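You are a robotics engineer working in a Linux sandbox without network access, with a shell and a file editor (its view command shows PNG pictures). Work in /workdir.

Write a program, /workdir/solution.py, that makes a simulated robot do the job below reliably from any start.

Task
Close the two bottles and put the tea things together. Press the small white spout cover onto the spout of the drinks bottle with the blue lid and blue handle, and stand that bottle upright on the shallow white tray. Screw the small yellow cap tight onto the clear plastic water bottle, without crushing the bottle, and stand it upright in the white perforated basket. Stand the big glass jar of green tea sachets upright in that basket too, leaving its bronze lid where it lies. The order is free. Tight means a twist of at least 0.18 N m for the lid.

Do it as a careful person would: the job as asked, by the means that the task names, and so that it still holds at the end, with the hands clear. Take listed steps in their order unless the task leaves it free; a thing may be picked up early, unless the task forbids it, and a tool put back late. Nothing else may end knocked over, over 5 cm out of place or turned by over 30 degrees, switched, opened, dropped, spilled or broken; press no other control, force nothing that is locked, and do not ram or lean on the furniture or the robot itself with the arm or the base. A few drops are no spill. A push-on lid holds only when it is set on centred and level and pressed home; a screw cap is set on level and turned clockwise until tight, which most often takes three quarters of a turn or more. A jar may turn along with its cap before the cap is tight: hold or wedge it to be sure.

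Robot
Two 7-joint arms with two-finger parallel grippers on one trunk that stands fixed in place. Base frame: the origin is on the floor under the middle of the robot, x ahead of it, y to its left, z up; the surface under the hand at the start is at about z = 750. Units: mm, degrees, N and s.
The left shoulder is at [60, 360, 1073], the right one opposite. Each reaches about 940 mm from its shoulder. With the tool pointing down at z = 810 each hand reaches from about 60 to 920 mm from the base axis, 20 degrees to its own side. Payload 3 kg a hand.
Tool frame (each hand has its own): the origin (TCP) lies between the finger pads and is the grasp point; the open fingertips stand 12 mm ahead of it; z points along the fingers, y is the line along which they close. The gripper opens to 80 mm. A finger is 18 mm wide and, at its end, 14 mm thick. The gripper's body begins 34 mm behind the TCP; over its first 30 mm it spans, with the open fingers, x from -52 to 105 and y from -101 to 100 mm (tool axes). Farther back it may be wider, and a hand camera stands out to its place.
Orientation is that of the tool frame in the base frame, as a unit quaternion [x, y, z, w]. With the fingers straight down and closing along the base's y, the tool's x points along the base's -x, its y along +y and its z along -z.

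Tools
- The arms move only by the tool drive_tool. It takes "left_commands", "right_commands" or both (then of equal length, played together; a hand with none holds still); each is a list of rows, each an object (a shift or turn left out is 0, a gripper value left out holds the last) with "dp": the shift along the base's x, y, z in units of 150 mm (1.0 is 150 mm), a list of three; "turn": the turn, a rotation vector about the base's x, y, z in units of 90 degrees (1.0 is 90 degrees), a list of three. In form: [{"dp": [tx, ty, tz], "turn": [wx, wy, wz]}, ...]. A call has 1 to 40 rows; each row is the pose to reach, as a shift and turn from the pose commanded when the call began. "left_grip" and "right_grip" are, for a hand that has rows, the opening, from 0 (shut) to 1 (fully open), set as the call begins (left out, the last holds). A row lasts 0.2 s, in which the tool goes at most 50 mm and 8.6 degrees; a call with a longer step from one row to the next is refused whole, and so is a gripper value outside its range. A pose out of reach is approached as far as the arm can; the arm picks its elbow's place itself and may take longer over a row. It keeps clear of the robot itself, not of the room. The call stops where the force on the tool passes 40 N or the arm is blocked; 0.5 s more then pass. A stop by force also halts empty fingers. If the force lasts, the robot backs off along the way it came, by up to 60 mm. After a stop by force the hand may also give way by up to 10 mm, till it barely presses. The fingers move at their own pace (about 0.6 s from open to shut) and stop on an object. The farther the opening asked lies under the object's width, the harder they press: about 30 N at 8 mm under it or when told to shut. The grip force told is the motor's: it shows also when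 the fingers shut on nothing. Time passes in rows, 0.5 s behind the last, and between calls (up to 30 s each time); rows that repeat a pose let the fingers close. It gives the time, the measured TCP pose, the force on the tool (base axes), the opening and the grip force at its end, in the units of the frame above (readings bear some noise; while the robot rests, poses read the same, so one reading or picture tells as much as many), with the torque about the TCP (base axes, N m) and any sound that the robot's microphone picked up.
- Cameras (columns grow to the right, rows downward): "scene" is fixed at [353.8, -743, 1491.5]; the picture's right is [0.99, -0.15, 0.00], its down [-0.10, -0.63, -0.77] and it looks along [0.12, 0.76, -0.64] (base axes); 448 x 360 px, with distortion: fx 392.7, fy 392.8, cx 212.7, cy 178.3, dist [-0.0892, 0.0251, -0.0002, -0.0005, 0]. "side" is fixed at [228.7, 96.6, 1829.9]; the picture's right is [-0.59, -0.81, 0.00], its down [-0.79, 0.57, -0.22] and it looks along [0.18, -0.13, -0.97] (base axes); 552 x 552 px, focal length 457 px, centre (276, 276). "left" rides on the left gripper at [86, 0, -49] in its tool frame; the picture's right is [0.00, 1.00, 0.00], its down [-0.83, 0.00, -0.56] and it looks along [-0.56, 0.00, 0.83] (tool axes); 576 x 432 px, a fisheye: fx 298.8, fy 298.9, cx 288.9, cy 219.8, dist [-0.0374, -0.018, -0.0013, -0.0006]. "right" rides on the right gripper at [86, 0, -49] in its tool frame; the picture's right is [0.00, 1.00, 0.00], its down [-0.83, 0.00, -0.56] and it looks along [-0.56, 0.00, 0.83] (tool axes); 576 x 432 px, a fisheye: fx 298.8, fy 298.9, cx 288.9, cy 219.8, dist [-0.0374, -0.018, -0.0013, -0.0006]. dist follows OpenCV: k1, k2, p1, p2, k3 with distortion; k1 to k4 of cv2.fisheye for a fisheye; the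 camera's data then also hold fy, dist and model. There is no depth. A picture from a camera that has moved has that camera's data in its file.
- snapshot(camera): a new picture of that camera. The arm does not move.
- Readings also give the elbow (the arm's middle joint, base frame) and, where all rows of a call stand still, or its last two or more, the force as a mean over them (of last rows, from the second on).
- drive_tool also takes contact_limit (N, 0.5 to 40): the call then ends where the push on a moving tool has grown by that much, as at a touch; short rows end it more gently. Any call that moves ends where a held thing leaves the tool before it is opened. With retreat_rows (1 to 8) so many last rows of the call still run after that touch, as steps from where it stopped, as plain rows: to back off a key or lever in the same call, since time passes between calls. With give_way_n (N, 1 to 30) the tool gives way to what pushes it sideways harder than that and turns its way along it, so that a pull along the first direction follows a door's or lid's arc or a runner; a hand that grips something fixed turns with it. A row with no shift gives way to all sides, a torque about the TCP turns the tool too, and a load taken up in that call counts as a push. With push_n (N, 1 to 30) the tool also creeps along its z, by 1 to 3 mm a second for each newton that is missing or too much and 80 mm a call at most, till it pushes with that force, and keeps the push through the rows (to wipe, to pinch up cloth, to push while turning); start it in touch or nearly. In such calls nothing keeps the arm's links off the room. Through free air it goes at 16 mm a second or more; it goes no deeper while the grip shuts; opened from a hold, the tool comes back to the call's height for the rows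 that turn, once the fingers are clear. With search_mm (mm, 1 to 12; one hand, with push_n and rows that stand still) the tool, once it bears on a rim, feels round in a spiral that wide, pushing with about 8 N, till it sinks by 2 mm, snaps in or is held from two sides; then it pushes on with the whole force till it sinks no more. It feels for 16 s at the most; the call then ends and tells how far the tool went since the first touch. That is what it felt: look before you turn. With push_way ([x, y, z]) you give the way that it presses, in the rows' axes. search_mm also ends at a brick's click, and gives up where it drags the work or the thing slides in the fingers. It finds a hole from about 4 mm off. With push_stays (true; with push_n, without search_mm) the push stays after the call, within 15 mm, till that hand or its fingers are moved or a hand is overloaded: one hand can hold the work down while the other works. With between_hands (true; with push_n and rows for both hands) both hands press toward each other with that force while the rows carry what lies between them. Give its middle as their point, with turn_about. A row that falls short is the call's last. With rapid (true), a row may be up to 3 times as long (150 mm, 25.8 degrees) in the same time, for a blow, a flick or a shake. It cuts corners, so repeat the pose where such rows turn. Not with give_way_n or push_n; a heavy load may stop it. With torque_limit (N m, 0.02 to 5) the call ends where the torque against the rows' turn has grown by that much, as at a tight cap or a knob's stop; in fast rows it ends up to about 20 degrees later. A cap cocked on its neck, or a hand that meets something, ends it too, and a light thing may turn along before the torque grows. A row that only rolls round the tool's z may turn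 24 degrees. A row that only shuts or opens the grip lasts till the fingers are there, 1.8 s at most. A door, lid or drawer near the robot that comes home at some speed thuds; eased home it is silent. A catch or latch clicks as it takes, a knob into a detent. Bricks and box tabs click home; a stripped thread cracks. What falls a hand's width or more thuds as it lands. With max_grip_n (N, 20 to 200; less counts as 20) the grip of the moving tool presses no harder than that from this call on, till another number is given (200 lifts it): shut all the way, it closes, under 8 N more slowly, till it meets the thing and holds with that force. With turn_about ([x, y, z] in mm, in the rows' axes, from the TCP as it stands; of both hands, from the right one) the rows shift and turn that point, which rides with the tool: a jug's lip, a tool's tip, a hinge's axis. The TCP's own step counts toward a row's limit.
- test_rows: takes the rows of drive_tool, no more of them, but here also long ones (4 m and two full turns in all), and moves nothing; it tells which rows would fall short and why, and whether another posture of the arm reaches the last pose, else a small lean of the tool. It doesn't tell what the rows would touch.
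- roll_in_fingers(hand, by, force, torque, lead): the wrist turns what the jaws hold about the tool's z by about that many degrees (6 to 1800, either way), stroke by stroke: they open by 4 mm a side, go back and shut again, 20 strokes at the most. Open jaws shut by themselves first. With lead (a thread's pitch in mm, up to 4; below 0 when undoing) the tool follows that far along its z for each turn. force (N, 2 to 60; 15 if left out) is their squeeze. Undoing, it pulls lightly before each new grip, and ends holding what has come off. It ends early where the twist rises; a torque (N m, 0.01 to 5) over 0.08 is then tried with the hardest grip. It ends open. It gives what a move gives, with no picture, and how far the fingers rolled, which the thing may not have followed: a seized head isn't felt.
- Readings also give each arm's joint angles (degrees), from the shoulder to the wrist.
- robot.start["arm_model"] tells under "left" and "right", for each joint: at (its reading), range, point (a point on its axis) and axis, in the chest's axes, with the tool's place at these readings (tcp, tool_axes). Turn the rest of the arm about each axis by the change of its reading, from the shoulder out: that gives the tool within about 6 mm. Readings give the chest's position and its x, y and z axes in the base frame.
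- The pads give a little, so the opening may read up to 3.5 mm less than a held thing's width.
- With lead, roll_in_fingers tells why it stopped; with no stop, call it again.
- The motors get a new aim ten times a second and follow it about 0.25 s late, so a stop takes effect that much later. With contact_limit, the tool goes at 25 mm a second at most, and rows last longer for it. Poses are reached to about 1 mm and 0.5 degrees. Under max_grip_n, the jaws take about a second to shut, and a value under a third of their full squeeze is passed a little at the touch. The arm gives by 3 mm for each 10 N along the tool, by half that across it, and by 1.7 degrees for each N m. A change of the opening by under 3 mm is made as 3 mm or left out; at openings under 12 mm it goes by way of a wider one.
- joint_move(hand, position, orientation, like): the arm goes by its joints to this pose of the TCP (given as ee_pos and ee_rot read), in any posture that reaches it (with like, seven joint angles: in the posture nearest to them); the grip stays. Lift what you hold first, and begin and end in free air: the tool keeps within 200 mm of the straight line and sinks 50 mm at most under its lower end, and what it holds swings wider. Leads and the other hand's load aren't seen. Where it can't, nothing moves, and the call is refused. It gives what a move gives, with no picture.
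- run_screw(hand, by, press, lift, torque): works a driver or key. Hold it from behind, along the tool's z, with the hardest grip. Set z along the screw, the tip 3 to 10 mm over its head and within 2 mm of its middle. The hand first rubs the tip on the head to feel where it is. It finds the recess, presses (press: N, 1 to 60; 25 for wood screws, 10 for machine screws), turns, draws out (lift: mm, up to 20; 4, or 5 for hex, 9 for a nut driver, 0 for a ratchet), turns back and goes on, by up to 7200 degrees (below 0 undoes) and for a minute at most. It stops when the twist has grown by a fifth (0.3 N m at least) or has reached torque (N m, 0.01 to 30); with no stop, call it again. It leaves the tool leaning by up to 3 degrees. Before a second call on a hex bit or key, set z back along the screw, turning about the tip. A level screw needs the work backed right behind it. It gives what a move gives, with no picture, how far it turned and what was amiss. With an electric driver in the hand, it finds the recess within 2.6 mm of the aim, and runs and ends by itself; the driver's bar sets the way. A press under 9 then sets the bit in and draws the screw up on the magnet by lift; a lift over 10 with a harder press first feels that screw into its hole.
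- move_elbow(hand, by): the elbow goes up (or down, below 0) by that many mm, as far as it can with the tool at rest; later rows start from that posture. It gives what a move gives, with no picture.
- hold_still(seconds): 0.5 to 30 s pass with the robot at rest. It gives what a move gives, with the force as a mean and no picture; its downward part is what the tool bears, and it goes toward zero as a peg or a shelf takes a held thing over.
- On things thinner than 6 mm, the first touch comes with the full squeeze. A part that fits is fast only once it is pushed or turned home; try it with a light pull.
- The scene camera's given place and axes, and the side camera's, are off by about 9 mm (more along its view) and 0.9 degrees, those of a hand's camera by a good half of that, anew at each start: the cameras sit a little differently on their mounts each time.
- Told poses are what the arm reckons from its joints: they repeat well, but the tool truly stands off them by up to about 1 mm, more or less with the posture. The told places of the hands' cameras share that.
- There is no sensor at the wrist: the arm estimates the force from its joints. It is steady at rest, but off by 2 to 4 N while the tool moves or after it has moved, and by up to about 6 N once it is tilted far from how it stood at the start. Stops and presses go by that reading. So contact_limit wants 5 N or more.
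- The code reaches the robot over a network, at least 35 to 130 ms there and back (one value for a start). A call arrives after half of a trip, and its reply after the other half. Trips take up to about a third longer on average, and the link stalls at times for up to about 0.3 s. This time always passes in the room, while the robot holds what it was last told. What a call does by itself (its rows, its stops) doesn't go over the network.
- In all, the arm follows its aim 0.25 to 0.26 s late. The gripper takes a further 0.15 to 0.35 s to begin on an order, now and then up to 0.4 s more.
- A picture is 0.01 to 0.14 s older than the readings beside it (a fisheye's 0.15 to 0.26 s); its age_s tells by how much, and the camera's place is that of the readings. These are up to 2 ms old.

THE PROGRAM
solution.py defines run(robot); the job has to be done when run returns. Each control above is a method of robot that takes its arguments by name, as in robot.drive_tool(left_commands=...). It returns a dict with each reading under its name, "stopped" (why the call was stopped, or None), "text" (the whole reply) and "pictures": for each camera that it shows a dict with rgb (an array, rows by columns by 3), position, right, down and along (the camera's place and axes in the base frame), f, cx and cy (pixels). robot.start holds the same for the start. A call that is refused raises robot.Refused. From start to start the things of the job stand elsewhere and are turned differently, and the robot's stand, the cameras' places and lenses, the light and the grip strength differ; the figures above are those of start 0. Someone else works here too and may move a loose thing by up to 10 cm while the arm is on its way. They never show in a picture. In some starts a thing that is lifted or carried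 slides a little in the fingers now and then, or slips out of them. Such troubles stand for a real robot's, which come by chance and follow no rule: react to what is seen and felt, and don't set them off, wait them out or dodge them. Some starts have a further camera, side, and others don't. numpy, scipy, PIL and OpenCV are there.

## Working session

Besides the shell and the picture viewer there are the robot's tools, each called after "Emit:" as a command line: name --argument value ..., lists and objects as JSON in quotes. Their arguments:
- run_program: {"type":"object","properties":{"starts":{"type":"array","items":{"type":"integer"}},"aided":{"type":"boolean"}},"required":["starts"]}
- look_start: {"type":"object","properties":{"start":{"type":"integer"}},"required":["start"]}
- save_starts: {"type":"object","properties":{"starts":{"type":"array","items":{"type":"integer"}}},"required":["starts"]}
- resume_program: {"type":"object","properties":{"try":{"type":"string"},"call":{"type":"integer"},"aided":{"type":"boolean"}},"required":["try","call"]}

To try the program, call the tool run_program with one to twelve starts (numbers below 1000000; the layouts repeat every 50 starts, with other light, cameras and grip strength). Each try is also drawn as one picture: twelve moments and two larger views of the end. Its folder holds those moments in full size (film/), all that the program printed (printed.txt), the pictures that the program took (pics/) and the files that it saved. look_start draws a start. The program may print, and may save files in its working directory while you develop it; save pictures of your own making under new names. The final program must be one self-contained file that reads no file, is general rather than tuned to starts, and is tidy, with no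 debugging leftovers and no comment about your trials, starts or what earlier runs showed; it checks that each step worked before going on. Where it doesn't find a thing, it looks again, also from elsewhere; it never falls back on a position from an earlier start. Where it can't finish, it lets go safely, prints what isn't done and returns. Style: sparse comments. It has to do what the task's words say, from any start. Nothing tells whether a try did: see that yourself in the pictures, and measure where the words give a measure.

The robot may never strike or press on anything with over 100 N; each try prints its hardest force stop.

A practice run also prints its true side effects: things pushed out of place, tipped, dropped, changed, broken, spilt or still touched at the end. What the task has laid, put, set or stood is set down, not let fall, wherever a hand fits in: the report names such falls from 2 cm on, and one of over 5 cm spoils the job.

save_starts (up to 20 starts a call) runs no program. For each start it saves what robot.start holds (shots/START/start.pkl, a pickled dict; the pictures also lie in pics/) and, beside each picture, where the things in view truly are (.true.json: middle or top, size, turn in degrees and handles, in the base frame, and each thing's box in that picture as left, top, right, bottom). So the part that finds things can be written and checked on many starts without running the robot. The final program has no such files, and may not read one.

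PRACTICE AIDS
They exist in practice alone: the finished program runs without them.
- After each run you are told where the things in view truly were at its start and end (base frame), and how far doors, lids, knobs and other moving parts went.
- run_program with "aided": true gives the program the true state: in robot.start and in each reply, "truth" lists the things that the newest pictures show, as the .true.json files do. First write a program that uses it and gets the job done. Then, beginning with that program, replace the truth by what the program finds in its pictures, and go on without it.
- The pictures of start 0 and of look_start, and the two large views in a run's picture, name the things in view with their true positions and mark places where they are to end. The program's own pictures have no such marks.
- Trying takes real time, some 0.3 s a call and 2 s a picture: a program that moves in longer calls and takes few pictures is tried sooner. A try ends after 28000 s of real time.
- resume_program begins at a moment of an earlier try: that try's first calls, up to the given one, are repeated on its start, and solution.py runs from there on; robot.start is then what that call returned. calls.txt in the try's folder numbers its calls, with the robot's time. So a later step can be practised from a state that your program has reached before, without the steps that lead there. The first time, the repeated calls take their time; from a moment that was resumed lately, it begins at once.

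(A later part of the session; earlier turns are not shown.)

Emit:
run_program --starts '[153,154,155,156,157,158,159,160,161,162,163,164]' --aided true

```text
start 153: the program ran to its end; ended at 565 s after 243 calls; force stops 0; side effects: none; picture: runs/033_start153/film.png
truly, at the start (base frame, mm): blue bottle lid middle [727.0, -169.0, 920.0], turned -116.0 degrees; water bottle middle [772.0, 224.0, 856.0], turned 104.0 degrees; blue drinks bottle middle [717.0, -186.0, 831.0], turned -116.0 degrees; shallow white tray middle [400.0, 336.0, 761.0], turned 128.0 degrees; white basket top [488.0, -119.0, 753.0], turned 5.0 degrees; big glass jar middle [755.0, 11.0, 850.0], turned -90.0 degrees; lid middle [630.0, 200.0, 756.0], turned -90.0 degrees; white spout cover middle [590.0, 90.0, 765.0], turned -90.0 degrees; white plastic basket middle [488.0, -119.0, 790.0], turned 5.0 degrees; tea sachet middle [712.0, 23.0, 819.0], turned 79.0 degrees; green bag of rice crackers middle [795.0, -470.0, 1145.0], turned -88.0 degrees; tea sachet middle [748.0, 44.0, 818.0], turned -154.0 degrees; tea sachet middle [723.0, 7.0, 822.0], turned -79.0 degrees; controller thumb stick middle [688.0, -330.0, 802.0], turned to 0.0 degrees (shut 0.0, open 22.0); tea sachet middle [751.0, 6.0, 821.0], turned 79.0 degrees; controller grip button middle [629.0, -318.0, 770.0], slid to -0.0 (shut 0.0, open 3.0)
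truly, at the end (base frame, mm): blue bottle lid middle [400.0, 338.0, 924.0], turned -116.0 degrees; water bottle middle [419.0, -125.0, 859.0], turned 103.0 degrees; blue drinks bottle middle [391.0, 320.0, 835.0], turned -116.0 degrees; shallow white tray middle [400.0, 336.0, 761.0], turned 128.0 degrees; white basket top [488.0, -119.0, 753.0], turned 5.0 degrees; big glass jar middle [530.0, -115.0, 853.0], turned -91.0 degrees; white spout cover middle [393.0, 339.0, 939.0], turned -105.0 degrees
truly, parts that move: controller thumb stick turns from 0 (shut) to 22 (open) degrees: 0 at the start, 0 to 0 on the way, 0 at the end; controller grip button slides from 0 (shut) to 3 (open) mm: -0 at the start, -0 to -0 on the way, -0 at the end; tall carton inner long flap turns from 0 (shut) to 175 (open) degrees: 168.3 at the start, 168.3 to 168.3 on the way, 168.3 at the end; controller menu button slides from 0 (shut) to 1 (open) mm: -0 at the start, -0 to -0 on the way, -0 at the end; controller power button slides from 0 (shut) to 1 (open) mm: -0 at the start, -0 to -0 on the way, -0 at the end; tall carton near short flap turns from 0 (shut) to 175 (open) degrees: -0 at the start, -0 to -0 on the way, -0 at the end; phone side key slides from 0 (shut) to 1 (open) mm: -0 at the start, -0 to -0 on the way, -0 at the end

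start 154: the program ran to its end; ended at 562 s after 234 calls; force stops 0; side effects: none; picture: runs/033_start154/film.png
truly, at the start (base frame, mm): blue bottle lid middle [744.0, -274.0, 920.0], turned -171.0 degrees; water bottle middle [903.0, 141.0, 856.0], turned -146.0 degrees; blue drinks bottle middle [724.0, -276.0, 831.0], turned -171.0 degrees; shallow white tray middle [532.0, 232.0, 761.0], turned -98.0 degrees; white basket top [488.0, -166.0, 753.0], turned -83.0 degrees; big glass jar middle [805.0, -89.0, 850.0], turned -90.0 degrees; white plastic basket middle [488.0, -166.0, 790.0], turned -83.0 degrees; tall carton inner long flap middle [876.0, 341.0, 1288.0], turned to 168.3 degrees (shut 0.0, open 175.0); lid middle [680.0, 100.0, 756.0], turned -90.0 degrees; white spout cover middle [640.0, -10.0, 765.0], turned -90.0 degrees; biscuit tub lid middle [917.0, 339.0, 1025.0], turned -90.0 degrees; tea sachet middle [773.0, -93.0, 822.0], turned -79.0 degrees; tea sachet middle [762.0, -77.0, 819.0], turned 79.0 degrees; tea sachet middle [798.0, -56.0, 818.0], turned -154.0 degrees
truly, at the end (base frame, mm): blue bottle lid middle [535.0, 232.0, 924.0], turned -171.0 degrees; water bottle middle [500.0, -235.0, 859.0], turned -154.0 degrees; blue drinks bottle middle [515.0, 230.0, 835.0], turned -171.0 degrees; shallow white tray middle [532.0, 232.0, 761.0], turned -98.0 degrees; white basket top [488.0, -166.0, 753.0], turned -83.0 degrees; big glass jar middle [481.0, -122.0, 853.0], turned -93.0 degrees; lid middle [500.0, -235.0, 963.0], turned -68.0 degrees; white spout cover middle [532.0, 239.0, 939.0], turned -2.0 degrees
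truly, parts that move: tall carton inner long flap turns from 0 (shut) to 175 (open) degrees: 168.3 at the start, 168.3 to 168.3 on the way, 168.3 at the end; tall carton near short flap turns from 0 (shut) to 175 (open) degrees: -0 at the start, -0 to -0 on the way, -0 at the end; controller thumb stick turns from 0 (shut) to 22 (open) degrees: 0 at the start, 0 to 0 on the way, 0 at the end; controller menu button slides from 0 (shut) to 1 (open) mm: -0 at the start, -0 to -0 on the way, -0 at the end; controller grip button slides from 0 (shut) to 3 (open) mm: -0 at the start, -0 to -0 on the way, -0 at the end; controller power button slides from 0 (shut) to 1 (open) mm: -0 at the start, -0 to -0 on the way, -0 at the end

start 155: the program ran to its end; ended at 539 s after 229 calls; force stops 0; side effects: none; picture: runs/033_start155/film.png
truly, at the start (base frame, mm): blue bottle lid middle [621.0, -210.0, 920.0], turned 146.0 degrees; water bottle middle [777.0, 292.0, 856.0], turned -155.0 degrees; blue drinks bottle middle [605.0, -198.0, 831.0], turned 146.0 degrees; shallow white tray middle [330.0, 293.0, 761.0], turned -90.0 degrees; white basket top [310.0, -152.0, 753.0], turned -107.0 degrees; big glass jar middle [655.0, 11.0, 850.0], turned -90.0 degrees; green bag of rice crackers middle [695.0, -470.0, 1145.0], turned -88.0 degrees; tall carton inner long flap middle [726.0, 441.0, 1288.0], turned to 168.3 degrees (shut 0.0, open 175.0); biscuit tub lid middle [767.0, 439.0, 1025.0], turned -90.0 degrees; big parcel middle [699.0, -545.0, 1015.0], turned -93.0 degrees; tea sachet middle [666.0, -17.0, 818.0], turned 31.0 degrees; tea sachet middle [623.0, 7.0, 822.0], turned -79.0 degrees; tea sachet middle [651.0, 6.0,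 821.0], turned 79.0 degrees; tea sachet middle [678.0, 3.0, 819.0], turned 25.0 degrees; controller thumb stick middle [588.0, -330.0, 802.0], turned to 0.0 degrees (shut 0.0, open 22.0); tea sachet middle [675.0, 15.0, 817.0], turned 34.0 degrees
truly, at the end (base frame, mm): blue bottle lid middle [327.0, 294.0, 924.0], turned 146.0 degrees; water bottle middle [285.0, -222.0, 859.0], turned -155.0 degrees; blue drinks bottle middle [311.0, 306.0, 835.0], turned 146.0 degrees; shallow white tray middle [330.0, 293.0, 761.0], turned -90.0 degrees; white basket top [310.0, -152.0, 753.0], turned -107.0 degrees; big glass jar middle [324.0, -113.0, 853.0], turned -91.0 degrees; white spout cover middle [330.0, 301.0, 939.0], turned -90.0 degrees; lid middle [285.0, -222.0, 963.0], turned -175.0 degrees; tall carton near short flap middle [634.0, 618.0, 1276.0], turned to -0.0 degrees (shut 0.0, open 175.0); green bag of rice crackers middle [695.0, -470.0, 1145.0], turned -88.0 degrees
truly, parts that move: tall carton inner long flap turns from 0 (shut) to 175 (open) degrees: 168.3 at the start, 168.3 to 168.3 on the way, 168.3 at the end; controller thumb stick turns from 0 (shut) to 22 (open) degrees: 0 at the start, 0 to 0 on the way, 0 at the end; controller power button slides from 0 (shut) to 1 (open) mm: -0 at the start, -0 to -0 on the way, -0 at the end; controller grip button slides from 0 (shut) to 3 (open) mm: -0 at the start, -0 to -0 on the way, -0 at the end; tall carton near short flap turns from 0 (shut) to 175 (open) degrees: -0 at the start, -0 to -0 on the way, -0 at the end; controller menu button slides from 0 (shut) to 1 (open) mm: -0 at the start, -0 to -0 on the way, -0 at the end; phone side key slides from 0 (shut) to 1 (open) mm: -0 at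 the start, -0 to -0 on the way, -0 at the end

start 156: the program ran to its end; ended at 867 s after 372 calls; force stops 0; side effects: sachet was pushed out of place; sachet was pushed out of place; sachet was pushed out of place; sachet was pushed out of place; sachet was pushed out of place; picture: runs/033_start156/film.png
truly, at the start (base frame, mm): blue bottle lid middle [672.0, -280.0, 920.0], turned 21.0 degrees; water bottle middle [750.0, 45.0, 856.0], turned 161.0 degrees; blue drinks bottle middle [690.0, -274.0, 831.0], turned 21.0 degrees; shallow white tray middle [570.0, 253.0, 761.0], turned -94.0 degrees; white basket top [466.0, -420.0, 753.0], turned -79.0 degrees; big glass jar middle [805.0, -89.0, 850.0], turned -90.0 degrees; tall carton inner long flap middle [876.0, 341.0, 1288.0], turned to 168.3 degrees (shut 0.0, open 175.0); green bag of rice crackers middle [845.0, -570.0, 1145.0], turned -88.0 degrees; biscuit tub lid middle [917.0, 339.0, 1025.0], turned -90.0 degrees; white plastic basket middle [466.0, -420.0, 790.0], turned -79.0 degrees; tea sachet middle [762.0, -77.0, 819.0], turned 79.0 degrees; lid middle [680.0, 100.0, 756.0], turned -90.0 degrees; white spout cover middle [640.0, -10.0, 765.0], turned -90.0 degrees; tea sachet middle [798.0, -56.0, 818.0], turned -154.0 degrees; tea sachet middle [773.0, -93.0, 822.0], turned -79.0 degrees
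truly, at the end (base frame, mm): blue bottle lid middle [570.0, 252.0, 924.0], turned 21.0 degrees; water bottle middle [478.0, -485.0, 859.0], turned 161.0 degrees; blue drinks bottle middle [589.0, 259.0, 835.0], turned 21.0 degrees; shallow white tray middle [570.0, 253.0, 761.0], turned -94.0 degrees; white basket top [466.0, -420.0, 753.0], turned -79.0 degrees; big glass jar middle [458.0, -376.0, 853.0], turned -77.0 degrees; lid middle [478.0, -485.0, 963.0], turned -45.0 degrees; tea sachet middle [475.0, -408.0, 821.0], turned 29.0 degrees; tea sachet middle [441.0, -376.0, 818.0]; tea sachet middle [449.0, -374.0, 816.0]; tea sachet middle [460.0, -356.0, 818.0]; tea sachet middle [463.0, -375.0, 811.0]; tea sachet middle [489.0, -373.0, 821.0], turned 74.0 degrees; tea sachet middle [473.0, -357.0, 814.0]; white plastic basket middle [466.0, -420.0, 790.0], turned -79.0 degrees
truly, parts that move: tall carton inner long flap turns from 0 (shut) to 175 (open) degrees: 168.3 at the start, 168.3 to 168.3 on the way, 168.3 at the end; tall carton near short flap turns from 0 (shut) to 175 (open) degrees: -0 at the start, -0 to -0 on the way, -0 at the end; controller thumb stick turns from 0 (shut) to 22 (open) degrees: 0 at the start, 0 to 0 on the way, 0 at the end; controller grip button slides from 0 (shut) to 3 (open) mm: -0 at the start, -0 to -0 on the way, -0 at the end; controller menu button slides from 0 (shut) to 1 (open) mm: -0 at the start, -0 to -0 on the way, -0 at the end; controller power button slides from 0 (shut) to 1 (open) mm: -0 at the start, -0 to -0 on the way, -0 at the end
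setback (screw the cap tight onto the water bottle): the cap has moved or turned over
setback (stand up the fallen cap): the cap has moved or turned over
setback (stand the jar in the basket): something is in the way under the jar

start 157: the program ran to its end; ended at 588 s after 247 calls; force stops 0; side effects: none; picture: runs/033_start157/film.png
truly, at the start (base frame, mm): blue bottle lid middle [651.0, -180.0, 920.0], turned 10.0 degrees; water bottle middle [864.0, 82.0, 856.0], turned 99.0 degrees; blue drinks bottle middle [671.0, -178.0, 831.0], turned 10.0 degrees; shallow white tray middle [378.0, 292.0, 761.0], turned 65.0 degrees; white basket top [388.0, -394.0, 753.0], turned -85.0 degrees; big glass jar middle [755.0, -38.0, 850.0], turned -90.0 degrees; biscuit tub lid middle [867.0, 389.0, 1025.0], turned -90.0 degrees; lid middle [630.0, 150.0, 756.0], turned -90.0 degrees; white plastic basket middle [388.0, -394.0, 790.0], turned -85.0 degrees; tea sachet middle [748.0, -6.0, 818.0], turned -154.0 degrees; biscuit tub middle [867.0, 389.0, 966.0], turned -90.0 degrees; tea sachet middle [712.0, -27.0, 819.0], turned 79.0 degrees; white spout cover middle [590.0, 40.0, 765.0], turned -90.0 degrees; tea sachet middle [723.0, -43.0, 822.0], turned -79.0 degrees; controller grip button middle [629.0, -368.0, 770.0], slid to -0.0 (shut 0.0, open 3.0); controller thumb stick middle [688.0, -380.0, 802.0], turned to 0.0 degrees (shut 0.0, open 22.0)
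truly, at the end (base frame, mm): blue bottle lid middle [377.0, 296.0, 924.0], turned 10.0 degrees; water bottle middle [394.0, -466.0, 859.0], turned 102.0 degrees; blue drinks bottle middle [397.0, 298.0, 835.0], turned 10.0 degrees; shallow white tray middle [378.0, 292.0, 761.0], turned 65.0 degrees; white basket top [388.0, -394.0, 753.0], turned -85.0 degrees; big glass jar middle [382.0, -353.0, 853.0], turned -94.0 degrees; lid middle [394.0, -466.0, 963.0], turned 15.0 degrees; white spout cover middle [381.0, 289.0, 939.0], turned -89.0 degrees; tea sachet middle [388.0, -383.0, 820.0], turned 18.0 degrees; tea sachet middle [339.0, -339.0, 822.0], turned 75.0 degrees; tea sachet middle [353.0, -337.0, 822.0], turned -89.0 degrees; tea sachet middle [383.0, -349.0, 822.0], turned 69.0 degrees; tea sachet middle [405.0, -365.0, 821.0], turned 14.0 degrees; tea sachet middle [401.0, -351.0, 819.0], turned 31.0 degrees; tea sachet middle [381.0, -319.0, 821.0], turned -158.0 degrees; white plastic basket middle [388.0, -394.0, 790.0], turned -85.0 degrees
truly, parts that move: controller grip button slides from 0 (shut) to 3 (open) mm: -0 at the start, -0 to -0 on the way, -0 at the end; controller thumb stick turns from 0 (shut) to 22 (open) degrees: 0 at the start, 0 to 0 on the way, 0 at the end; controller menu button slides from 0 (shut) to 1 (open) mm: -0 at the start, -0 to -0 on the way, -0 at the end; controller power button slides from 0 (shut) to 1 (open) mm: -0 at the start, -0 to -0 on the way, -0 at the end

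start 158: the program ran to its end; ended at 554 s after 237 calls; force stops 0; side effects: none; picture: runs/033_start158/film.png
truly, at the start (base frame, mm): blue bottle lid middle [758.0, -171.0, 920.0], turned -10.0 degrees; water bottle middle [795.0, 169.0, 856.0], turned -138.0 degrees; blue drinks bottle middle [778.0, -176.0, 831.0], turned -10.0 degrees; shallow white tray middle [462.0, 331.0, 761.0], turned -30.0 degrees; white basket top [544.0, -173.0, 753.0], turned -175.0 degrees; big glass jar middle [805.0, -39.0, 850.0], turned -90.0 degrees; tall carton inner long flap middle [876.0, 391.0, 1288.0], turned to 168.3 degrees (shut 0.0, open 175.0); biscuit tub lid middle [917.0, 389.0, 1025.0], turned -90.0 degrees; white plastic basket middle [544.0, -173.0, 790.0], turned -175.0 degrees; biscuit tub middle [917.0, 389.0, 966.0], turned -90.0 degrees; lid middle [680.0, 150.0, 756.0], turned -90.0 degrees; pink phone middle [739.0, 301.0, 755.0], turned -87.0 degrees; tall open carton middle [898.0, 552.0, 1091.0], turned -98.0 degrees
truly, at the end (base frame, mm): blue bottle lid middle [461.0, 330.0, 924.0], turned -10.0 degrees; water bottle middle [474.0, -179.0, 859.0], turned -138.0 degrees; blue drinks bottle middle [480.0, 325.0, 835.0], turned -10.0 degrees; shallow white tray middle [462.0, 331.0, 761.0], turned -30.0 degrees; white basket top [544.0, -173.0, 753.0], turned -175.0 degrees; big glass jar middle [587.0, -171.0, 853.0], turned -89.0 degrees; white spout cover middle [462.0, 323.0, 939.0], turned -59.0 degrees
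truly, parts that move: tall carton inner long flap turns from 0 (shut) to 175 (open) degrees: 168.3 at the start, 168.3 to 168.3 on the way, 168.3 at the end; controller menu button slides from 0 (shut) to 1 (open) mm: -0 at the start, -0 to -0 on the way, -0 at the end; controller power button slides from 0 (shut) to 1 (open) mm: -0 at the start, -0 to -0 on the way, -0 at the end; controller grip button slides from 0 (shut) to 3 (open) mm: -0 at the start, -0 to -0 on the way, -0 at the end; controller thumb stick turns from 0 (shut) to 22 (open) degrees: 0 at the start, 0 to 0 on the way, 0 at the end

start 159: the program ran to its end; ended at 626 s after 262 calls; force stops 0; side effects: none; picture: runs/033_start159/film.png
truly, at the start (base frame, mm): blue bottle lid middle [781.0, -305.0, 920.0], turned 134.0 degrees; water bottle middle [925.0, 87.0, 856.0], turned -98.0 degrees; blue drinks bottle middle [768.0, -290.0, 831.0], turned 134.0 degrees; shallow white tray middle [506.0, 52.0, 761.0], turned -100.0 degrees; white basket top [560.0, -250.0, 753.0], turned -90.0 degrees; big glass jar middle [805.0, -89.0, 850.0], turned -90.0 degrees; tall carton inner long flap middle [876.0, 341.0, 1288.0], turned to 168.3 degrees (shut 0.0, open 175.0); biscuit tub lid middle [917.0, 339.0, 1025.0], turned -90.0 degrees; white plastic basket middle [560.0, -250.0, 790.0], turned -90.0 degrees; tall carton near short flap middle [784.0, 518.0, 1276.0], turned to -0.0 degrees (shut 0.0, open 175.0); lid middle [680.0, 100.0, 756.0], turned -90.0 degrees; biscuit tub middle [917.0, 339.0, 966.0], turned -90.0 degrees; pink phone middle [739.0, 251.0, 755.0], turned -87.0 degrees; white spout cover middle [640.0, -10.0, 765.0], turned -90.0 degrees
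truly, at the end (base frame, mm): blue bottle lid middle [504.0, 52.0, 924.0], turned 134.0 degrees; water bottle middle [562.0, -319.0, 859.0], turned -109.0 degrees; blue drinks bottle middle [491.0, 67.0, 835.0], turned 134.0 degrees; shallow white tray middle [506.0, 52.0, 761.0], turned -100.0 degrees; white basket top [560.0, -250.0, 753.0], turned -90.0 degrees; big glass jar middle [561.0, -207.0, 853.0], turned -92.0 degrees; lid middle [562.0, -319.0, 963.0], turned 179.0 degrees
truly, parts that move: tall carton inner long flap turns from 0 (shut) to 175 (open) degrees: 168.3 at the start, 168.3 to 168.3 on the way, 168.3 at the end; tall carton near short flap turns from 0 (shut) to 175 (open) degrees: -0 at the start, -0 to -0 on the way, -0 at the end; controller thumb stick turns from 0 (shut) to 22 (open) degrees: 0 at the start, 0 to 0 on the way, 0 at the end; controller menu button slides from 0 (shut) to 1 (open) mm: -0 at the start, -0 to -0 on the way, -0 at the end; controller grip button slides from 0 (shut) to 3 (open) mm: -0 at the start, -0 to -0 on the way, -0 at the end; controller power button slides from 0 (shut) to 1 (open) mm: -0 at the start, -0 to -0 on the way, -0 at the end; phone side key slides from 0 (shut) to 1 (open) mm: -0 at the start, -0 to -0 on the way, -0 at the end

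start 160: the program ran to its end; ended at 577 s after 241 calls; force stops 0; side effects: none; picture: runs/033_start160/film.png
truly, at the start (base frame, mm): blue bottle lid middle [736.0, -249.0, 920.0], turned 45.0 degrees; water bottle middle [942.0, 230.0, 856.0], turned -71.0 degrees; blue drinks bottle middle [751.0, -236.0, 831.0], turned 45.0 degrees; shallow white tray middle [466.0, 161.0, 761.0], turned -84.0 degrees; white basket top [441.0, -198.0, 753.0], turned -83.0 degrees; big glass jar middle [805.0, -38.0, 850.0], turned -90.0 degrees; green bag of rice crackers middle [846.0, -520.0, 1145.0], turned -88.0 degrees; lid middle [680.0, 150.0, 756.0], turned -90.0 degrees; controller thumb stick middle [738.0, -380.0, 802.0], turned to 0.0 degrees (shut 0.0, open 22.0); biscuit tub lid middle [917.0, 389.0, 1025.0], turned -90.0 degrees; white spout cover middle [640.0, 40.0, 765.0], turned -90.0 degrees; controller grip button middle [679.0, -368.0, 770.0], slid to -0.0 (shut 0.0, open 3.0); big parcel middle [849.0, -595.0, 1015.0], turned -93.0 degrees; game controller middle [689.0, -374.0, 773.0], turned -88.0 degrees; tea sachet middle [773.0, -43.0, 822.0], turned -79.0 degrees; pink phone middle [739.0, 301.0, 755.0], turned -87.0 degrees
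truly, at the end (base frame, mm): blue bottle lid middle [467.0, 163.0, 924.0], turned 45.0 degrees; water bottle middle [449.0, -266.0, 859.0], turned -121.0 degrees; blue drinks bottle middle [482.0, 176.0, 835.0], turned 45.0 degrees; shallow white tray middle [466.0, 161.0, 761.0], turned -85.0 degrees; white basket top [441.0, -198.0, 753.0], turned -83.0 degrees; big glass jar middle [435.0, -153.0, 853.0], turned -134.0 degrees; lid middle [449.0, -266.0, 963.0], turned 175.0 degrees
truly, parts that move: controller thumb stick turns from 0 (shut) to 22 (open) degrees: 0 at the start, 0 to 0 on the way, 0 at the end; controller grip button slides from 0 (shut) to 3 (open) mm: -0 at the start, -0 to -0 on the way, -0 at the end; controller menu button slides from 0 (shut) to 1 (open) mm: -0 at the start, -0 to -0 on the way, -0 at the end; controller power button slides from 0 (shut) to 1 (open) mm: -0 at the start, -0 to -0 on the way, -0 at the end; phone side key slides from 0 (shut) to 1 (open) mm: -0 at the start, -0 to -0 on the way, -0 at the end

start 161: the program ran to its end; ended at 516 s after 230 calls; force stops 0; side effects: none; picture: runs/033_start161/film.png
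truly, at the start (base frame, mm): blue bottle lid middle [703.0, -183.0, 920.0], turned -123.0 degrees; water bottle middle [813.0, 153.0, 856.0], turned -93.0 degrees; blue drinks bottle middle [691.0, -199.0, 831.0], turned -123.0 degrees; shallow white tray middle [460.0, 141.0, 761.0], turned 7.0 degrees; white basket top [378.0, -156.0, 753.0], turned -29.0 degrees; big glass jar middle [705.0, -38.0, 850.0], turned -90.0 degrees; lid middle [580.0, 150.0, 756.0], turned -90.0 degrees; white spout cover middle [540.0, 40.0, 765.0], turned -90.0 degrees; tea sachet middle [662.0, -27.0, 819.0], turned 79.0 degrees; tall carton inner long flap middle [776.0, 391.0, 1288.0], turned to 168.3 degrees (shut 0.0, open 175.0); tea sachet middle [698.0, -6.0, 818.0], turned -154.0 degrees; tea sachet middle [673.0, -43.0, 822.0], turned -79.0 degrees; biscuit tub lid middle [817.0, 389.0, 1025.0], turned -90.0 degrees; tea sachet middle [701.0, -44.0, 821.0], turned 79.0 degrees; white plastic basket middle [378.0, -156.0, 790.0], turned -29.0 degrees; green bag of rice crackers middle [746.0, -520.0, 1145.0], turned -88.0 degrees
truly, at the end (base frame, mm): blue bottle lid middle [461.0, 139.0, 924.0], turned -123.0 degrees; water bottle middle [318.0, -125.0, 859.0], turned -95.0 degrees; blue drinks bottle middle [449.0, 123.0, 835.0], turned -123.0 degrees; shallow white tray middle [460.0, 141.0, 761.0], turned 7.0 degrees; white basket top [378.0, -156.0, 753.0], turned -29.0 degrees; big glass jar middle [417.0, -176.0, 853.0], turned -90.0 degrees; tall carton near short flap middle [684.0, 569.0, 1276.0], turned to -0.0 degrees (shut 0.0, open 175.0); lid middle [318.0, -125.0, 963.0], turned 13.0 degrees
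truly, parts that move: tall carton inner long flap turns from 0 (shut) to 175 (open) degrees: 168.3 at the start, 168.3 to 168.3 on the way, 168.3 at the end; controller thumb stick turns from 0 (shut) to 22 (open) degrees: 0 at the start, 0 to 0 on the way, 0 at the end; controller grip button slides from 0 (shut) to 3 (open) mm: -0 at the start, -0 to -0 on the way, -0 at the end; controller menu button slides from 0 (shut) to 1 (open) mm: -0 at the start, -0 to -0 on the way, -0 at the end; controller power button slides from 0 (shut) to 1 (open) mm: -0 at the start, -0 to -0 on the way, -0 at the end; phone side key slides from 0 (shut) to 1 (open) mm: -0 at the start, -0 to -0 on the way, -0 at the end; tall carton near short flap turns from 0 (shut) to 175 (open) degrees: -0 at the start, -0 to -0 on the way, -0 at the end

start 162: the program ran to its end; ended at 599 s after 247 calls; force stops 0; side effects: none; picture: runs/033_start162/film.png
truly, at the start (base frame, mm): blue bottle lid middle [757.0, -194.0, 920.0], turned 124.0 degrees; water bottle middle [931.0, 290.0, 856.0], turned -98.0 degrees; blue drinks bottle middle [747.0, -177.0, 831.0], turned 124.0 degrees; shallow white tray middle [533.0, 404.0, 761.0], turned -41.0 degrees; white basket top [439.0, -221.0, 753.0], turned -79.0 degrees; big glass jar middle [805.0, 11.0, 850.0], turned -90.0 degrees; white plastic basket middle [439.0, -221.0, 790.0], turned -79.0 degrees; lid middle [680.0, 200.0, 756.0], turned -90.0 degrees; tall carton inner long flap middle [876.0, 441.0, 1288.0], turned to 168.3 degrees (shut 0.0, open 175.0); white spout cover middle [640.0, 90.0, 765.0], turned -90.0 degrees; biscuit tub lid middle [917.0, 439.0, 1025.0], turned -90.0 degrees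; pink phone middle [739.0, 351.0, 755.0], turned -87.0 degrees; controller grip button middle [679.0, -318.0, 770.0], slid to -0.0 (shut 0.0, open 3.0); biscuit tub middle [917.0, 439.0, 966.0], turned -90.0 degrees; controller thumb stick middle [738.0, -330.0, 802.0], turned to 0.0 degrees (shut 0.0, open 22.0); green bag of rice crackers middle [845.0, -470.0, 1145.0], turned -88.0 degrees
truly, at the end (base frame, mm): blue bottle lid middle [533.0, 403.0, 924.0], turned 124.0 degrees; water bottle middle [452.0, -291.0, 859.0], turned -70.0 degrees; blue drinks bottle middle [523.0, 421.0, 835.0], turned 124.0 degrees; shallow white tray middle [533.0, 404.0, 761.0], turned -41.0 degrees; white basket top [439.0, -221.0, 753.0], turned -79.0 degrees; big glass jar middle [430.0, -179.0, 853.0], turned -95.0 degrees; lid middle [452.0, -291.0, 963.0], turned 178.0 degrees; white spout cover middle [538.0, 409.0, 939.0], turned -90.0 degrees
truly, parts that move: tall carton inner long flap turns from 0 (shut) to 175 (open) degrees: 168.3 at the start, 168.3 to 168.3 on the way, 168.3 at the end; controller grip button slides from 0 (shut) to 3 (open) mm: -0 at the start, -0 to -0 on the way, -0 at the end; controller thumb stick turns from 0 (shut) to 22 (open) degrees: 0 at the start, 0 to 0 on the way, 0 at the end; controller menu button slides from 0 (shut) to 1 (open) mm: -0 at the start, -0 to -0 on the way, -0 at the end; controller power button slides from 0 (shut) to 1 (open) mm: -0 at the start, -0 to -0 on the way, -0 at the end; tall carton near short flap turns from 0 (shut) to 175 (open) degrees: -0 at the start, -0 to -0 on the way, -0 at the end

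start 163: the program ran to its end; ended at 551 s after 235 calls; force stops 0; side effects: none; picture: runs/033_start163/film.png
truly, at the start (base frame, mm): blue bottle lid middle [787.0, -165.0, 920.0], turned -121.0 degrees; water bottle middle [820.0, 232.0, 856.0], turned 144.0 degrees; blue drinks bottle middle [776.0, -181.0, 831.0], turned -121.0 degrees; shallow white tray middle [512.0, 145.0, 761.0], turned -137.0 degrees; white basket top [542.0, -82.0, 753.0], turned -176.0 degrees; big glass jar middle [855.0, 11.0, 850.0], turned -90.0 degrees; white plastic basket middle [542.0, -82.0, 790.0], turned -176.0 degrees; tall carton inner long flap middle [926.0, 441.0, 1288.0], turned to 168.3 degrees (shut 0.0, open 175.0)
truly, at the end (base frame, mm): blue bottle lid middle [515.0, 145.0, 924.0], turned -121.0 degrees; water bottle middle [471.0, -87.0, 859.0], turned 145.0 degrees; blue drinks bottle middle [503.0, 129.0, 835.0], turned -121.0 degrees; shallow white tray middle [512.0, 145.0, 761.0], turned -137.0 degrees; white basket top [542.0, -82.0, 753.0], turned -176.0 degrees; big glass jar middle [589.0, -85.0, 853.0], turned -91.0 degrees
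truly, parts that move: tall carton inner long flap turns from 0 (shut) to 175 (open) degrees: 168.3 at the start, 168.3 to 168.3 on the way, 168.3 at the end; controller thumb stick turns from 0 (shut) to 22 (open) degrees: 0 at the start, 0 to 0 on the way, 0 at the end; controller grip button slides from 0 (shut) to 3 (open) mm: -0 at the start, -0 to -0 on the way, -0 at the end; controller menu button slides from 0 (shut) to 1 (open) mm: -0 at the start, -0 to -0 on the way, -0 at the end; controller power button slides from 0 (shut) to 1 (open) mm: -0 at the start, -0 to -0 on the way, -0 at the end; phone side key slides from 0 (shut) to 1 (open) mm: -0 at the start, -0 to -0 on the way, -0 at the end

start 164: the program ran to its end; ended at 580 s after 247 calls; force stops 0; side effects: none; picture: runs/033_start164/film.png
truly, at the start (base frame, mm): blue bottle lid middle [788.0, -215.0, 920.0], turned -62.0 degrees; water bottle middle [907.0, 158.0, 856.0], turned 22.0 degrees; blue drinks bottle middle [796.0, -234.0, 831.0], turned -62.0 degrees; shallow white tray middle [549.0, 251.0, 761.0], turned -89.0 degrees; white basket top [481.0, -339.0, 753.0], turned -93.0 degrees; big glass jar middle [855.0, -38.0, 850.0], turned -90.0 degrees; white plastic basket middle [481.0, -339.0, 790.0], turned -93.0 degrees; tall carton inner long flap middle [926.0, 391.0, 1288.0], turned to 168.3 degrees (shut 0.0, open 175.0); lid middle [730.0, 150.0, 756.0], turned -90.0 degrees; biscuit tub lid middle [967.0, 389.0, 1025.0], turned -90.0 degrees; controller grip button middle [729.0, -368.0, 770.0], slid to -0.0 (shut 0.0, open 3.0); white spout cover middle [690.0, 40.0, 765.0], turned -90.0 degrees; controller thumb stick middle [788.0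, -380.0, 802.0], turned to 0.0 degrees (shut 0.0, open 22.0); game controller middle [739.0, -374.0, 773.0], turned -88.0 degrees; green bag of rice crackers middle [896.0, -520.0, 1145.0], turned -88.0 degrees; tall carton near short flap middle [834.0, 569.0, 1276.0], turned to -0.0 degrees (shut 0.0, open 175.0)
truly, at the end (base frame, mm): blue bottle lid middle [551.0, 251.0, 924.0], turned -62.0 degrees; water bottle middle [478.0, -412.0, 859.0], turned 21.0 degrees; blue drinks bottle middle [559.0, 233.0, 835.0], turned -62.0 degrees; shallow white tray middle [549.0, 251.0, 761.0], turned -89.0 degrees; white basket top [481.0, -339.0, 753.0], turned -93.0 degrees; big glass jar middle [484.0, -294.0, 853.0], turned -47.0 degrees; lid middle [478.0, -412.0, 963.0], turned -179.0 degrees; tea sachet middle [445.0, -316.0, 822.0], turned 123.0 degrees; tea sachet middle [454.0, -305.0, 822.0], turned -40.0 degrees
truly, parts that move: tall carton inner long flap turns from 0 (shut) to 175 (open) degrees: 168.3 at the start, 168.3 to 168.3 on the way, 168.3 at the end; controller grip button slides from 0 (shut) to 3 (open) mm: -0 at the start, -0 to -0 on the way, -0 at the end; controller thumb stick turns from 0 (shut) to 22 (open) degrees: 0 at the start, 0 to 0 on the way, 0 at the end; tall carton near short flap turns from 0 (shut) to 175 (open) degrees: -0 at the start, -0 to -0 on the way, -0 at the end; controller menu button slides from 0 (shut) to 1 (open) mm: -0 at the start, -0 to -0 on the way, -0 at the end; controller power button slides from 0 (shut) to 1 (open) mm: -0 at the start, -0 to -0 on the way, -0 at the end
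```

```bash
cd /workdir && cut -c1-210 runs/033_start156/log.txt | grep -v "twist\|hollow\|water/capped" | head -170
```

```text
[30|60] corner [350.  392.5] [array([ 4.9,  1.3, 12.2, -0.1,  0. , -0.6]), array([ 0.6,  4. , 16.3,  0.3,  0.2, -0.3])]
[30|60]   see basket [ 467.6 -420.2]   score 1.53 [1.5 0.6 0.6 0.9 0.8 0.6] [ 1.6 -0.2] 0.3
[30|60]   see tray [569.7 253.3]   score 2.42 [2.4] [-0.3  0.3] 0.1
[30|60]   see jar [803.6 -88.4]   score 1.76 [1.8] [-1.4  0.6] 
[30|60]   see water [749.8  45.6]   score 2.38 [2.4] [-0.2  0.6] 
[30|60]   see blue [ 671.9 -280.1]   score 1.88 [1.9] [1.5 1.4] 0.0
[30|60]   see cap [679.7 100.3]   score 2.25 [2.3] [-0.3  0.3] 
[30|60]   see cover [640.2  -9.7]   score 1.85 [1.8] [0.2 0.3] 
[30|60] litter [[701, -436, 0, 59, 26], [736, 248, 90, 22, 64], [921, -250, 90, 30, 36]]
[30|60] STEP screw the cap tight onto the water bottle
[30|60] transfer water left [-30.   0.   0.] [-30.   0.   0.] [749.8  45.6] [523.   -7.5]
[32|87]   see water [749.5  45.1]   score 2.32 [-0.5  0.1] 
[37|99] set down water True [ 0.1 -0.5  0.5  0.1  0.1] 25.8
[40|107] station [523.1  -7.8] left -80.0 45
[42|113]   see cap [680.2 102.6]   score 2.2 [0.2 2.6] 
[44|114]   see cap [680.2 102.9]  TILT 180 yaw 0 score 2.14 [0.2 2.9] 
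[44|114] SETBACK the cap has moved or turned over grasp = self.take(hand, name, way)
[62|152] unwind [ -5.6  -1.9  30.1 111.8   0.8  69.8  23.9] 1.44
[64|157]   see basket [ 467.5 -419.7]   score 1.68 [1.7] [1.5 0.3] 0.4
[64|157]   see tray [569.8 251.9]   score 2.81 [2.8] [-0.2 -1.1] -0.4
[64|157]   see jar [804.1 -88.1]   score 2.41 [2.4] [-0.9  0.9] 
[64|157]   see water [522.9  -5.1]   score 3.2 [3.2] [-0.1  0.9] 
[64|157]   see blue [ 671.5 -280.3]   score 2.04 [2.] [1.1 1.2] 0.0
[64|157]   see cap [679.8 100.4]  TILT 180 yaw 0 score 2.7 [2.7] [-0.2  0.4] 
[64|157]   see cover [639.9  -9.4]   score 1.95 [2.] [-0.1  0.6] 
[64|157] STEP stand up the fallen cap
[64|157] transfer cap left [15. 30.  0.] [ 60. -46.   0.] [679.8 100.4] [435.   92.5]
[66|169]   see cap [679.6  98.4]   score 2.15 [-0.4 -1.6] 
[66|169] SETBACK the cap has moved or turned over grasp = self.take(hand, name, way)
[76|191] unwind [  2.   -1.5  22.6 111.4   0.4  70.3  24.2] 1.68
[86|211]   see basket [ 467.  -420.6]   score 1.64 [1.6] [ 1.  -0.6] 0.2
[86|211]   see tray [569.5 253.2]   score 2.83 [2.8] [-0.5  0.2] -0.1
[86|211]   see jar [803.2 -88.1]   score 2.4 [2.4] [-1.8  0.9] 
[86|211]   see water [522.6  -5.2]   score 3.41 [3.4] [-0.4  0.8] 
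[86|211]   see blue [ 671.6 -280.2]   score 2.15 [2.2] [1.2 1.3] 0.0
[86|211]   see cap [679.6 100.8]   score 2.78 [2.8] [-0.4  0.8] 
[86|211]   see cover [639.7  -9.4]   score 1.95 [2.] [-0.3  0.6] 
[86|211] STEP screw the cap tight onto the water bottle
[86|211] station [522.6  -5.2] left -80.0 45
[88|222]   see cap [679.  102.6]   score 2.16 [-1.   2.6] 
[90|223]   see cap [679.2 102.6]   score 2.13 [-0.8  2.6] 
[95|230]   see water [523.7  -2.2]   score 2.56 [0.7 3.8] 
[97|236]   see water [523.9  -3.3]   score 2.68 [0.9 2.7] 
[100|242] hold left [522.8  -0.8 882.7 -80.   80.1] F [1.4, 0.9, 1.4] M [0.31, -0.11, -0.33] gap 62.2 gf 17.1 q [  56   30  -32  133  126   79 -154] 
[102|243]   see water [524.6  -2.8]   score 2.53 [0.6 3.2] 
[104|244]   see water [525.8  -3. ]   score 2.31 [1.8 2. ] 
[104|244]   slide cap [-0.   0.   1.8] 0.35 true [-1.4 -2.3  0.8] 0
[108|249] seat cap -1.1 [-0.  0.  0.]
[110|278]     T cap [524.0, -5.0, 960.0] yaw -41.0 tilt 0 [954.0, 967.0]
[110|278]     T water [524.0, -5.0, 857.0] yaw 161.0 tilt 0 [750.0, 963.0]
[118|291]   see water [525.2  -3.1] closed  score 1.99 [1.2 1.9] 
[118|291]     T cap [524.0, -5.0, 960.0] yaw -45.0 tilt 0 [954.0, 967.0]
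[118|291]     T water [524.0, -5.0, 856.0] yaw 161.0 tilt 0 [750.0, 963.0]
[129|318] unwind [-14.3  -2.1  38.6 111.6   1.   70.   23.7] 1.19
[139|338]   see basket [ 467.4 -420.5]   score 1.65 [1.7] [ 1.4 -0.5] 0.4
[139|338]   see tray [569.5 252.9]   score 2.88 [2.9] [-0.5 -0.1] -0.3
[139|338]   see jar [804.  -87.6]   score 2.48 [2.5] [-1.   1.4] 
[139|338]   see water [523.7  -4.6] closed  score 3.66 [3.7] [-0.3  0.4] 
[139|338]   see blue [ 672.  -280.5]   score 2.13 [2.1] [1.6 1. ] 0.0
[139|338]   see cover [639.7  -9.4]   score 2.05 [2.1] [-0.3  0.6] 
[139|338] STEP stand the jar in the basket
[139|338] transfer jar right [-15.   0.  -1.] [30.  0. -1.] [804.  -87.6] [ 458.5 -376.4]
[141|346]   see jar [808.5 -87.9]   score 1.95 [3.5 1.1] 
[145|359] MOVED big glass jar [809.0, -87.0, 851.0] -> [475.0, -372.0, 953.0] yaw -95.0 -44.0 tilt 10 L [259.7, 530.3, 1149.7] R [488.4, -389.4, 1065.8]
[147|360]   confirm basket 0.54 0.54 44.0 [-1.6  2.4  0.  -0.1  0. ]
[149|364] set down jar True [-0.3  0.5 33.   0.2 -0.2] 4.5
[150|365] set down jar True [-0.   0.4 32.7  0.2  0.5] 4.5
[153|377] set down jar True [ 0.2 -0.4 34.7  0.   0. ] 4.2
[154|378] set down jar True [ 0.2 -0.9 34.6 -0.1 -0.2] 4.2
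[155|380] MOVED big glass jar [801.0, -106.0, 857.0] -> [793.0, -123.0, 850.0] yaw -90.0 -90.0 tilt 0 L [259.4, 530.2, 1149.7] R [798.0, -125.5, 971.5]
[156|381] SETBACK something is in the way under the jar ~~~~~~~~~~~~~^^^^^^^^^^^^^^^^^^^^^^^^^^^^^^^^^^^^^^^^^^^^^^
[158|384] unwind [-37.9  -3.6  61.4 111.9   3.3  69.7  22.2] 4.56
[176|421]   see basket [ 466.9 -420.5]   score 1.67 [1.7] [ 0.9 -0.5] 0.3
[176|421]   see tray [569.1 252.7]   score 2.86 [2.9] [-0.9 -0.3] -0.0
[176|421]   see jar [ 792.7 -120.9]   score 2.0 [1.2 2. ] [-0.3  2.1] 
[176|421]   see water [523.6  -4.9] closed  score 3.64 [3.6] [-0.4  0.1] 
[176|421]   see blue [ 671.4 -280.6]   score 2.15 [2.1] [1.  0.9] 0.0
[176|421]   see cover [639.5  -9.6]   score 2.01 [2.] [-0.5  0.4] 
[176|421] STEP stand the jar in the basket
[176|421] transfer jar right [15.  0. -1.] [30.  0. -1.] [ 792.7 -120.9] [ 458.1 -376.3]
[178|429]   see jar [ 795.8 -119.2]   score 2.07 [2.8 3.8] 
[185|444]   confirm basket 0.55 0.55 45.0 [0.5 1.5 0.  0.4 0. ]
[187|450] set down jar True [-0.6  0.2  4.7 -0.3 -0.1] 4.2
[191|456] unwind [-41.8  -3.8  65.  111.5   3.5  70.1  21.7] 4.79
[202|480] unwind [-20.9  -2.5  45.  111.8   1.5  70.1  23.4] 2.18
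[212|501]   see basket [ 466.6 -417.2]   score 1.45 [ 1.4  1.2 -0.1  0.6  0.2  0.5 -0.1] [0.6 2.8] -0.2
[212|501]   see tray [569.8 253.8]   score 2.94 [2.9] [-0.2  0.8] -0.2
[212|501]   see jar [ 456.3 -374.8]   score 1.84 [1.8] [-1.7  1.2] 
[212|501]   see water [523.7  -4.4] closed  score 3.63 [3.6] [-0.3  0.6] 
[212|501]   see blue [ 671.5 -280.9]   score 2.09 [2.1] [1.1 0.6] 0.0
[212|501]   see cover [639.8  -9.4]   score 2.06 [2.1] [-0.2  0.6] 
[212|501] STEP stand the water bottle in the basket
[212|501] transfer water right [45.  0.  0.] [45.  0.  0.] [523.7  -4.4] [ 479.6 -485. ]
[214|509]   see water [524.3  -2.5] closed  score 2.03 [0.3 2.5] 
[220|525]   confirm basket 0.58 0.58 51.0 [-1.  -2.1  0.   0.8  0. ]
[222|531] set down water True [ 0.  -0.3  0.2 -0.2  0. ] 30.8
[234|554] unwind [  3.6  -1.8  20.9 111.7   0.8  70.   24. ] 0.89
[245|579] unwind [-24.3  -2.5  48.3 111.7   2.   70.   23. ] 1.39
[247|584]   see basket [ 466.5 -420.4]   score 1.4 [ 1.4  1.2 -0.1  0.2  0.6  0.3  0. ] [ 0.5 -0.4] 0.1
[247|584]   see tray [569.5 252.8]   score 2.89 [2.9] [-0.5 -0.2] 0.1
[247|584]   see jar [ 457.1 -375.6]   score 2.07 [2.1] [-0.9  0.4] 
[247|584]   see water [ 875.9 -213.8] closed TILT 90 yaw 91 score 0.4 [ 0.  -0.  -0.1 -0.1 -0.2 -0.1 -0.1  0.4  0.4  0.3] [397.9 271.2] 
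[247|584]   see blue [ 671.8 -280.7]   score 2.16 [2.2] [1.4 0.9] 0.0
[247|584]    facing -0.43
[247|584]   see cover [639.8  -9.8]   score 1.91 [1.9] [-0.2  0.2] 
[253|605] unwind [-14.1  -2.2  38.2 111.8   1.4  69.8  23.7] 1.07
[261|624] unwind [-32.4  -3.   56.  111.7   2.7  69.9  22.5] 2.48
[263|629]   see water [ 481.3 -481.1] closed  score 3.09 [3.1] [3.3 3.9] 
[263|629] STEP stand the drinks bottle on the tray
[263|629] transfer blue right [30. 10.  0.] [30. 10.  0.] [ 671.8 -280.7] [569.5 252.8]
[265|634]    blue/spout/covered 2.64 2.59 0.54
[265|634]   see blue [ 672.8 -279.8]   score 2.59 [2.  3.3] 0.0
[271|649]   confirm tray 0.39 0.39 30.0 [-0.1  0.5  0.   0.6  0. ]
[273|655] set down blue True [ 1.  -0.3 -0.4  0.1 -0. ] 11.2
[292|695]   see basket [ 466.7 -421. ]   score 1.48 [ 1.5  1.2  0.   0.6  0.2  0.3 -0.2] [ 0.7 -1. ] 0.1
[292|695]   see tray [569.5 251.9]   score 1.91 [1.9] [-0.5 -1.1] -0.5
[292|695]   see jar [ 456.8 -375.4]   score 2.16 [2.2] [-1.2  0.6] 
[292|695]   see water [ 875.9 -232.1] closed TILT 90 yaw 91 score 0.48 [ 0.  -0.1 -0.2 -0.2 -0.1 -0.2 -0.   0.5  0.5  0.3] [397.9 252.9] 
[292|695]   see blue [568.8 251.3]   score 2.42 [2.4] [0.  2.4] -0.5
[292|695]   see cover [639.9  -9.6]   score 1.94 [1.9] [-0.1  0.4] 
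[298|716] unwind [-19.2  -2.6  43.1 112.1   1.9  69.6  23.5] 2.06
[306|735] unwind [-28.8  -2.6  52.6 111.6   2.3  70.2  22.9] 1.99
[308|740]   see water [ 481.2 -482. ] closed  score 3.12 [3.1] [3.2 3. ] 
[308|740] STEP press the cover onto the spout
[308|740] cover left (np.float64(0.0833990525487777), array([-30.,   0.,   0.]))
[310|747]   see cover [639.2  -9.6]   score 2.56 [-0.8  0.4] 
[312|748]   see cover [639.5 -10.3]   score 2.37 [-0.5 -0.3] 
[318|757]    blue/spout/covered 2.79 2.74 0.49
[318|757]   see blue [568.7 251.2]   score 2.74 [-0.   1.2] -0.5
[320|758]    blue/spout/covered 2.73 2.36 0.05
[320|758]   see blue [569.1 251.8]   score 2.36 [-0.1  2.1] -0.5
[320|758]   slide cover [0.  0.  1.1] 0.51 true [ 0.  -0.4  0.2] 1
[325|766] seat cover -0.7 [0. 0. 0.]
[328|769]    blue/spout/covered 2.39 0.44 1.52
[328|769]   see blue [569.1 251. ] closed  score 1.52 [-1.6  2.5] -0.5
[331|775] touch [572.  247.1 968.  -29.9   0. ] left [572.4 246.6 968.3 -29.9  -0.3] F [1.5, -1.8, 0.1] M [0.41, 0.11, 0.22] gap 0.0 gf 21.1 q [ -7   4  20 130  -2  46 -16] stopped in row 11 (left hand): the fo
[331|775]     T cover [574.0, 246.0, 940.0] yaw -91.0 tilt 0 [925.0, 956.0]
[332|777] HEARD ['heard: snap']
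[332|777] push15 heard: snap left [572.6 246.3 966.6 -29.9   0. ] F [0.5, -1.3, 15.6] M [0.27, 0.19, 0.23] gap 0.0 gf 21.7 q [ -7   4  20 130  -2  46 -16] 
[332|777]     T cover [574.0, 246.0, 939.0] yaw -91.0 tilt 0 [923.0, 955.0]
[336|782]    blue/spout/covered 2.52 0.41 1.52
[336|782]   see blue [569.3 251.1] closed  score 1.52 [-0.1 -0.1] -0.5
[346|803] unwind [ -6.5  -1.8  30.7 111.5   1.1  70.2  23.6] 1.26
[357|824] unwind [-10.3  -2.   34.5 111.7   1.2  69.9  23.3] 1.19
[359|829]   see basket [ 466.3 -421.4]   score 1.44 [ 1.4  1.2  0.1  0.2  0.6  0.2 -0.3] [ 0.3 -1.4] 0.2
[359|829]   see tray [569.3 251.3]   score 1.94 [1.9] [-0.7 -1.7] -0.0
[359|829]   see jar [ 456.9 -376.9]   score 2.01 [2.] [-1.1 -0.9] 
[359|829]   see water [ 874.6 -221.7] closed TILT 90 yaw 92 score 0.52 [ 0.   0.1 -0.2 -0.2 -0.1 -0.2 -0.2  0.5  0.4  0.2] [396.6 263.3] 
[359|829]   see blue [569.7 251.1] closed  score 2.4 [2.4] [ 0.4 -0.1] -0.5
[370|861] unwind [-33.2  -2.8  57.  111.4   2.   70.4  23.2] 2.51
[372|866]   see water [ 482.4 -482.9] closed  score 3.12 [3.1] [4.4 2.1] 
```

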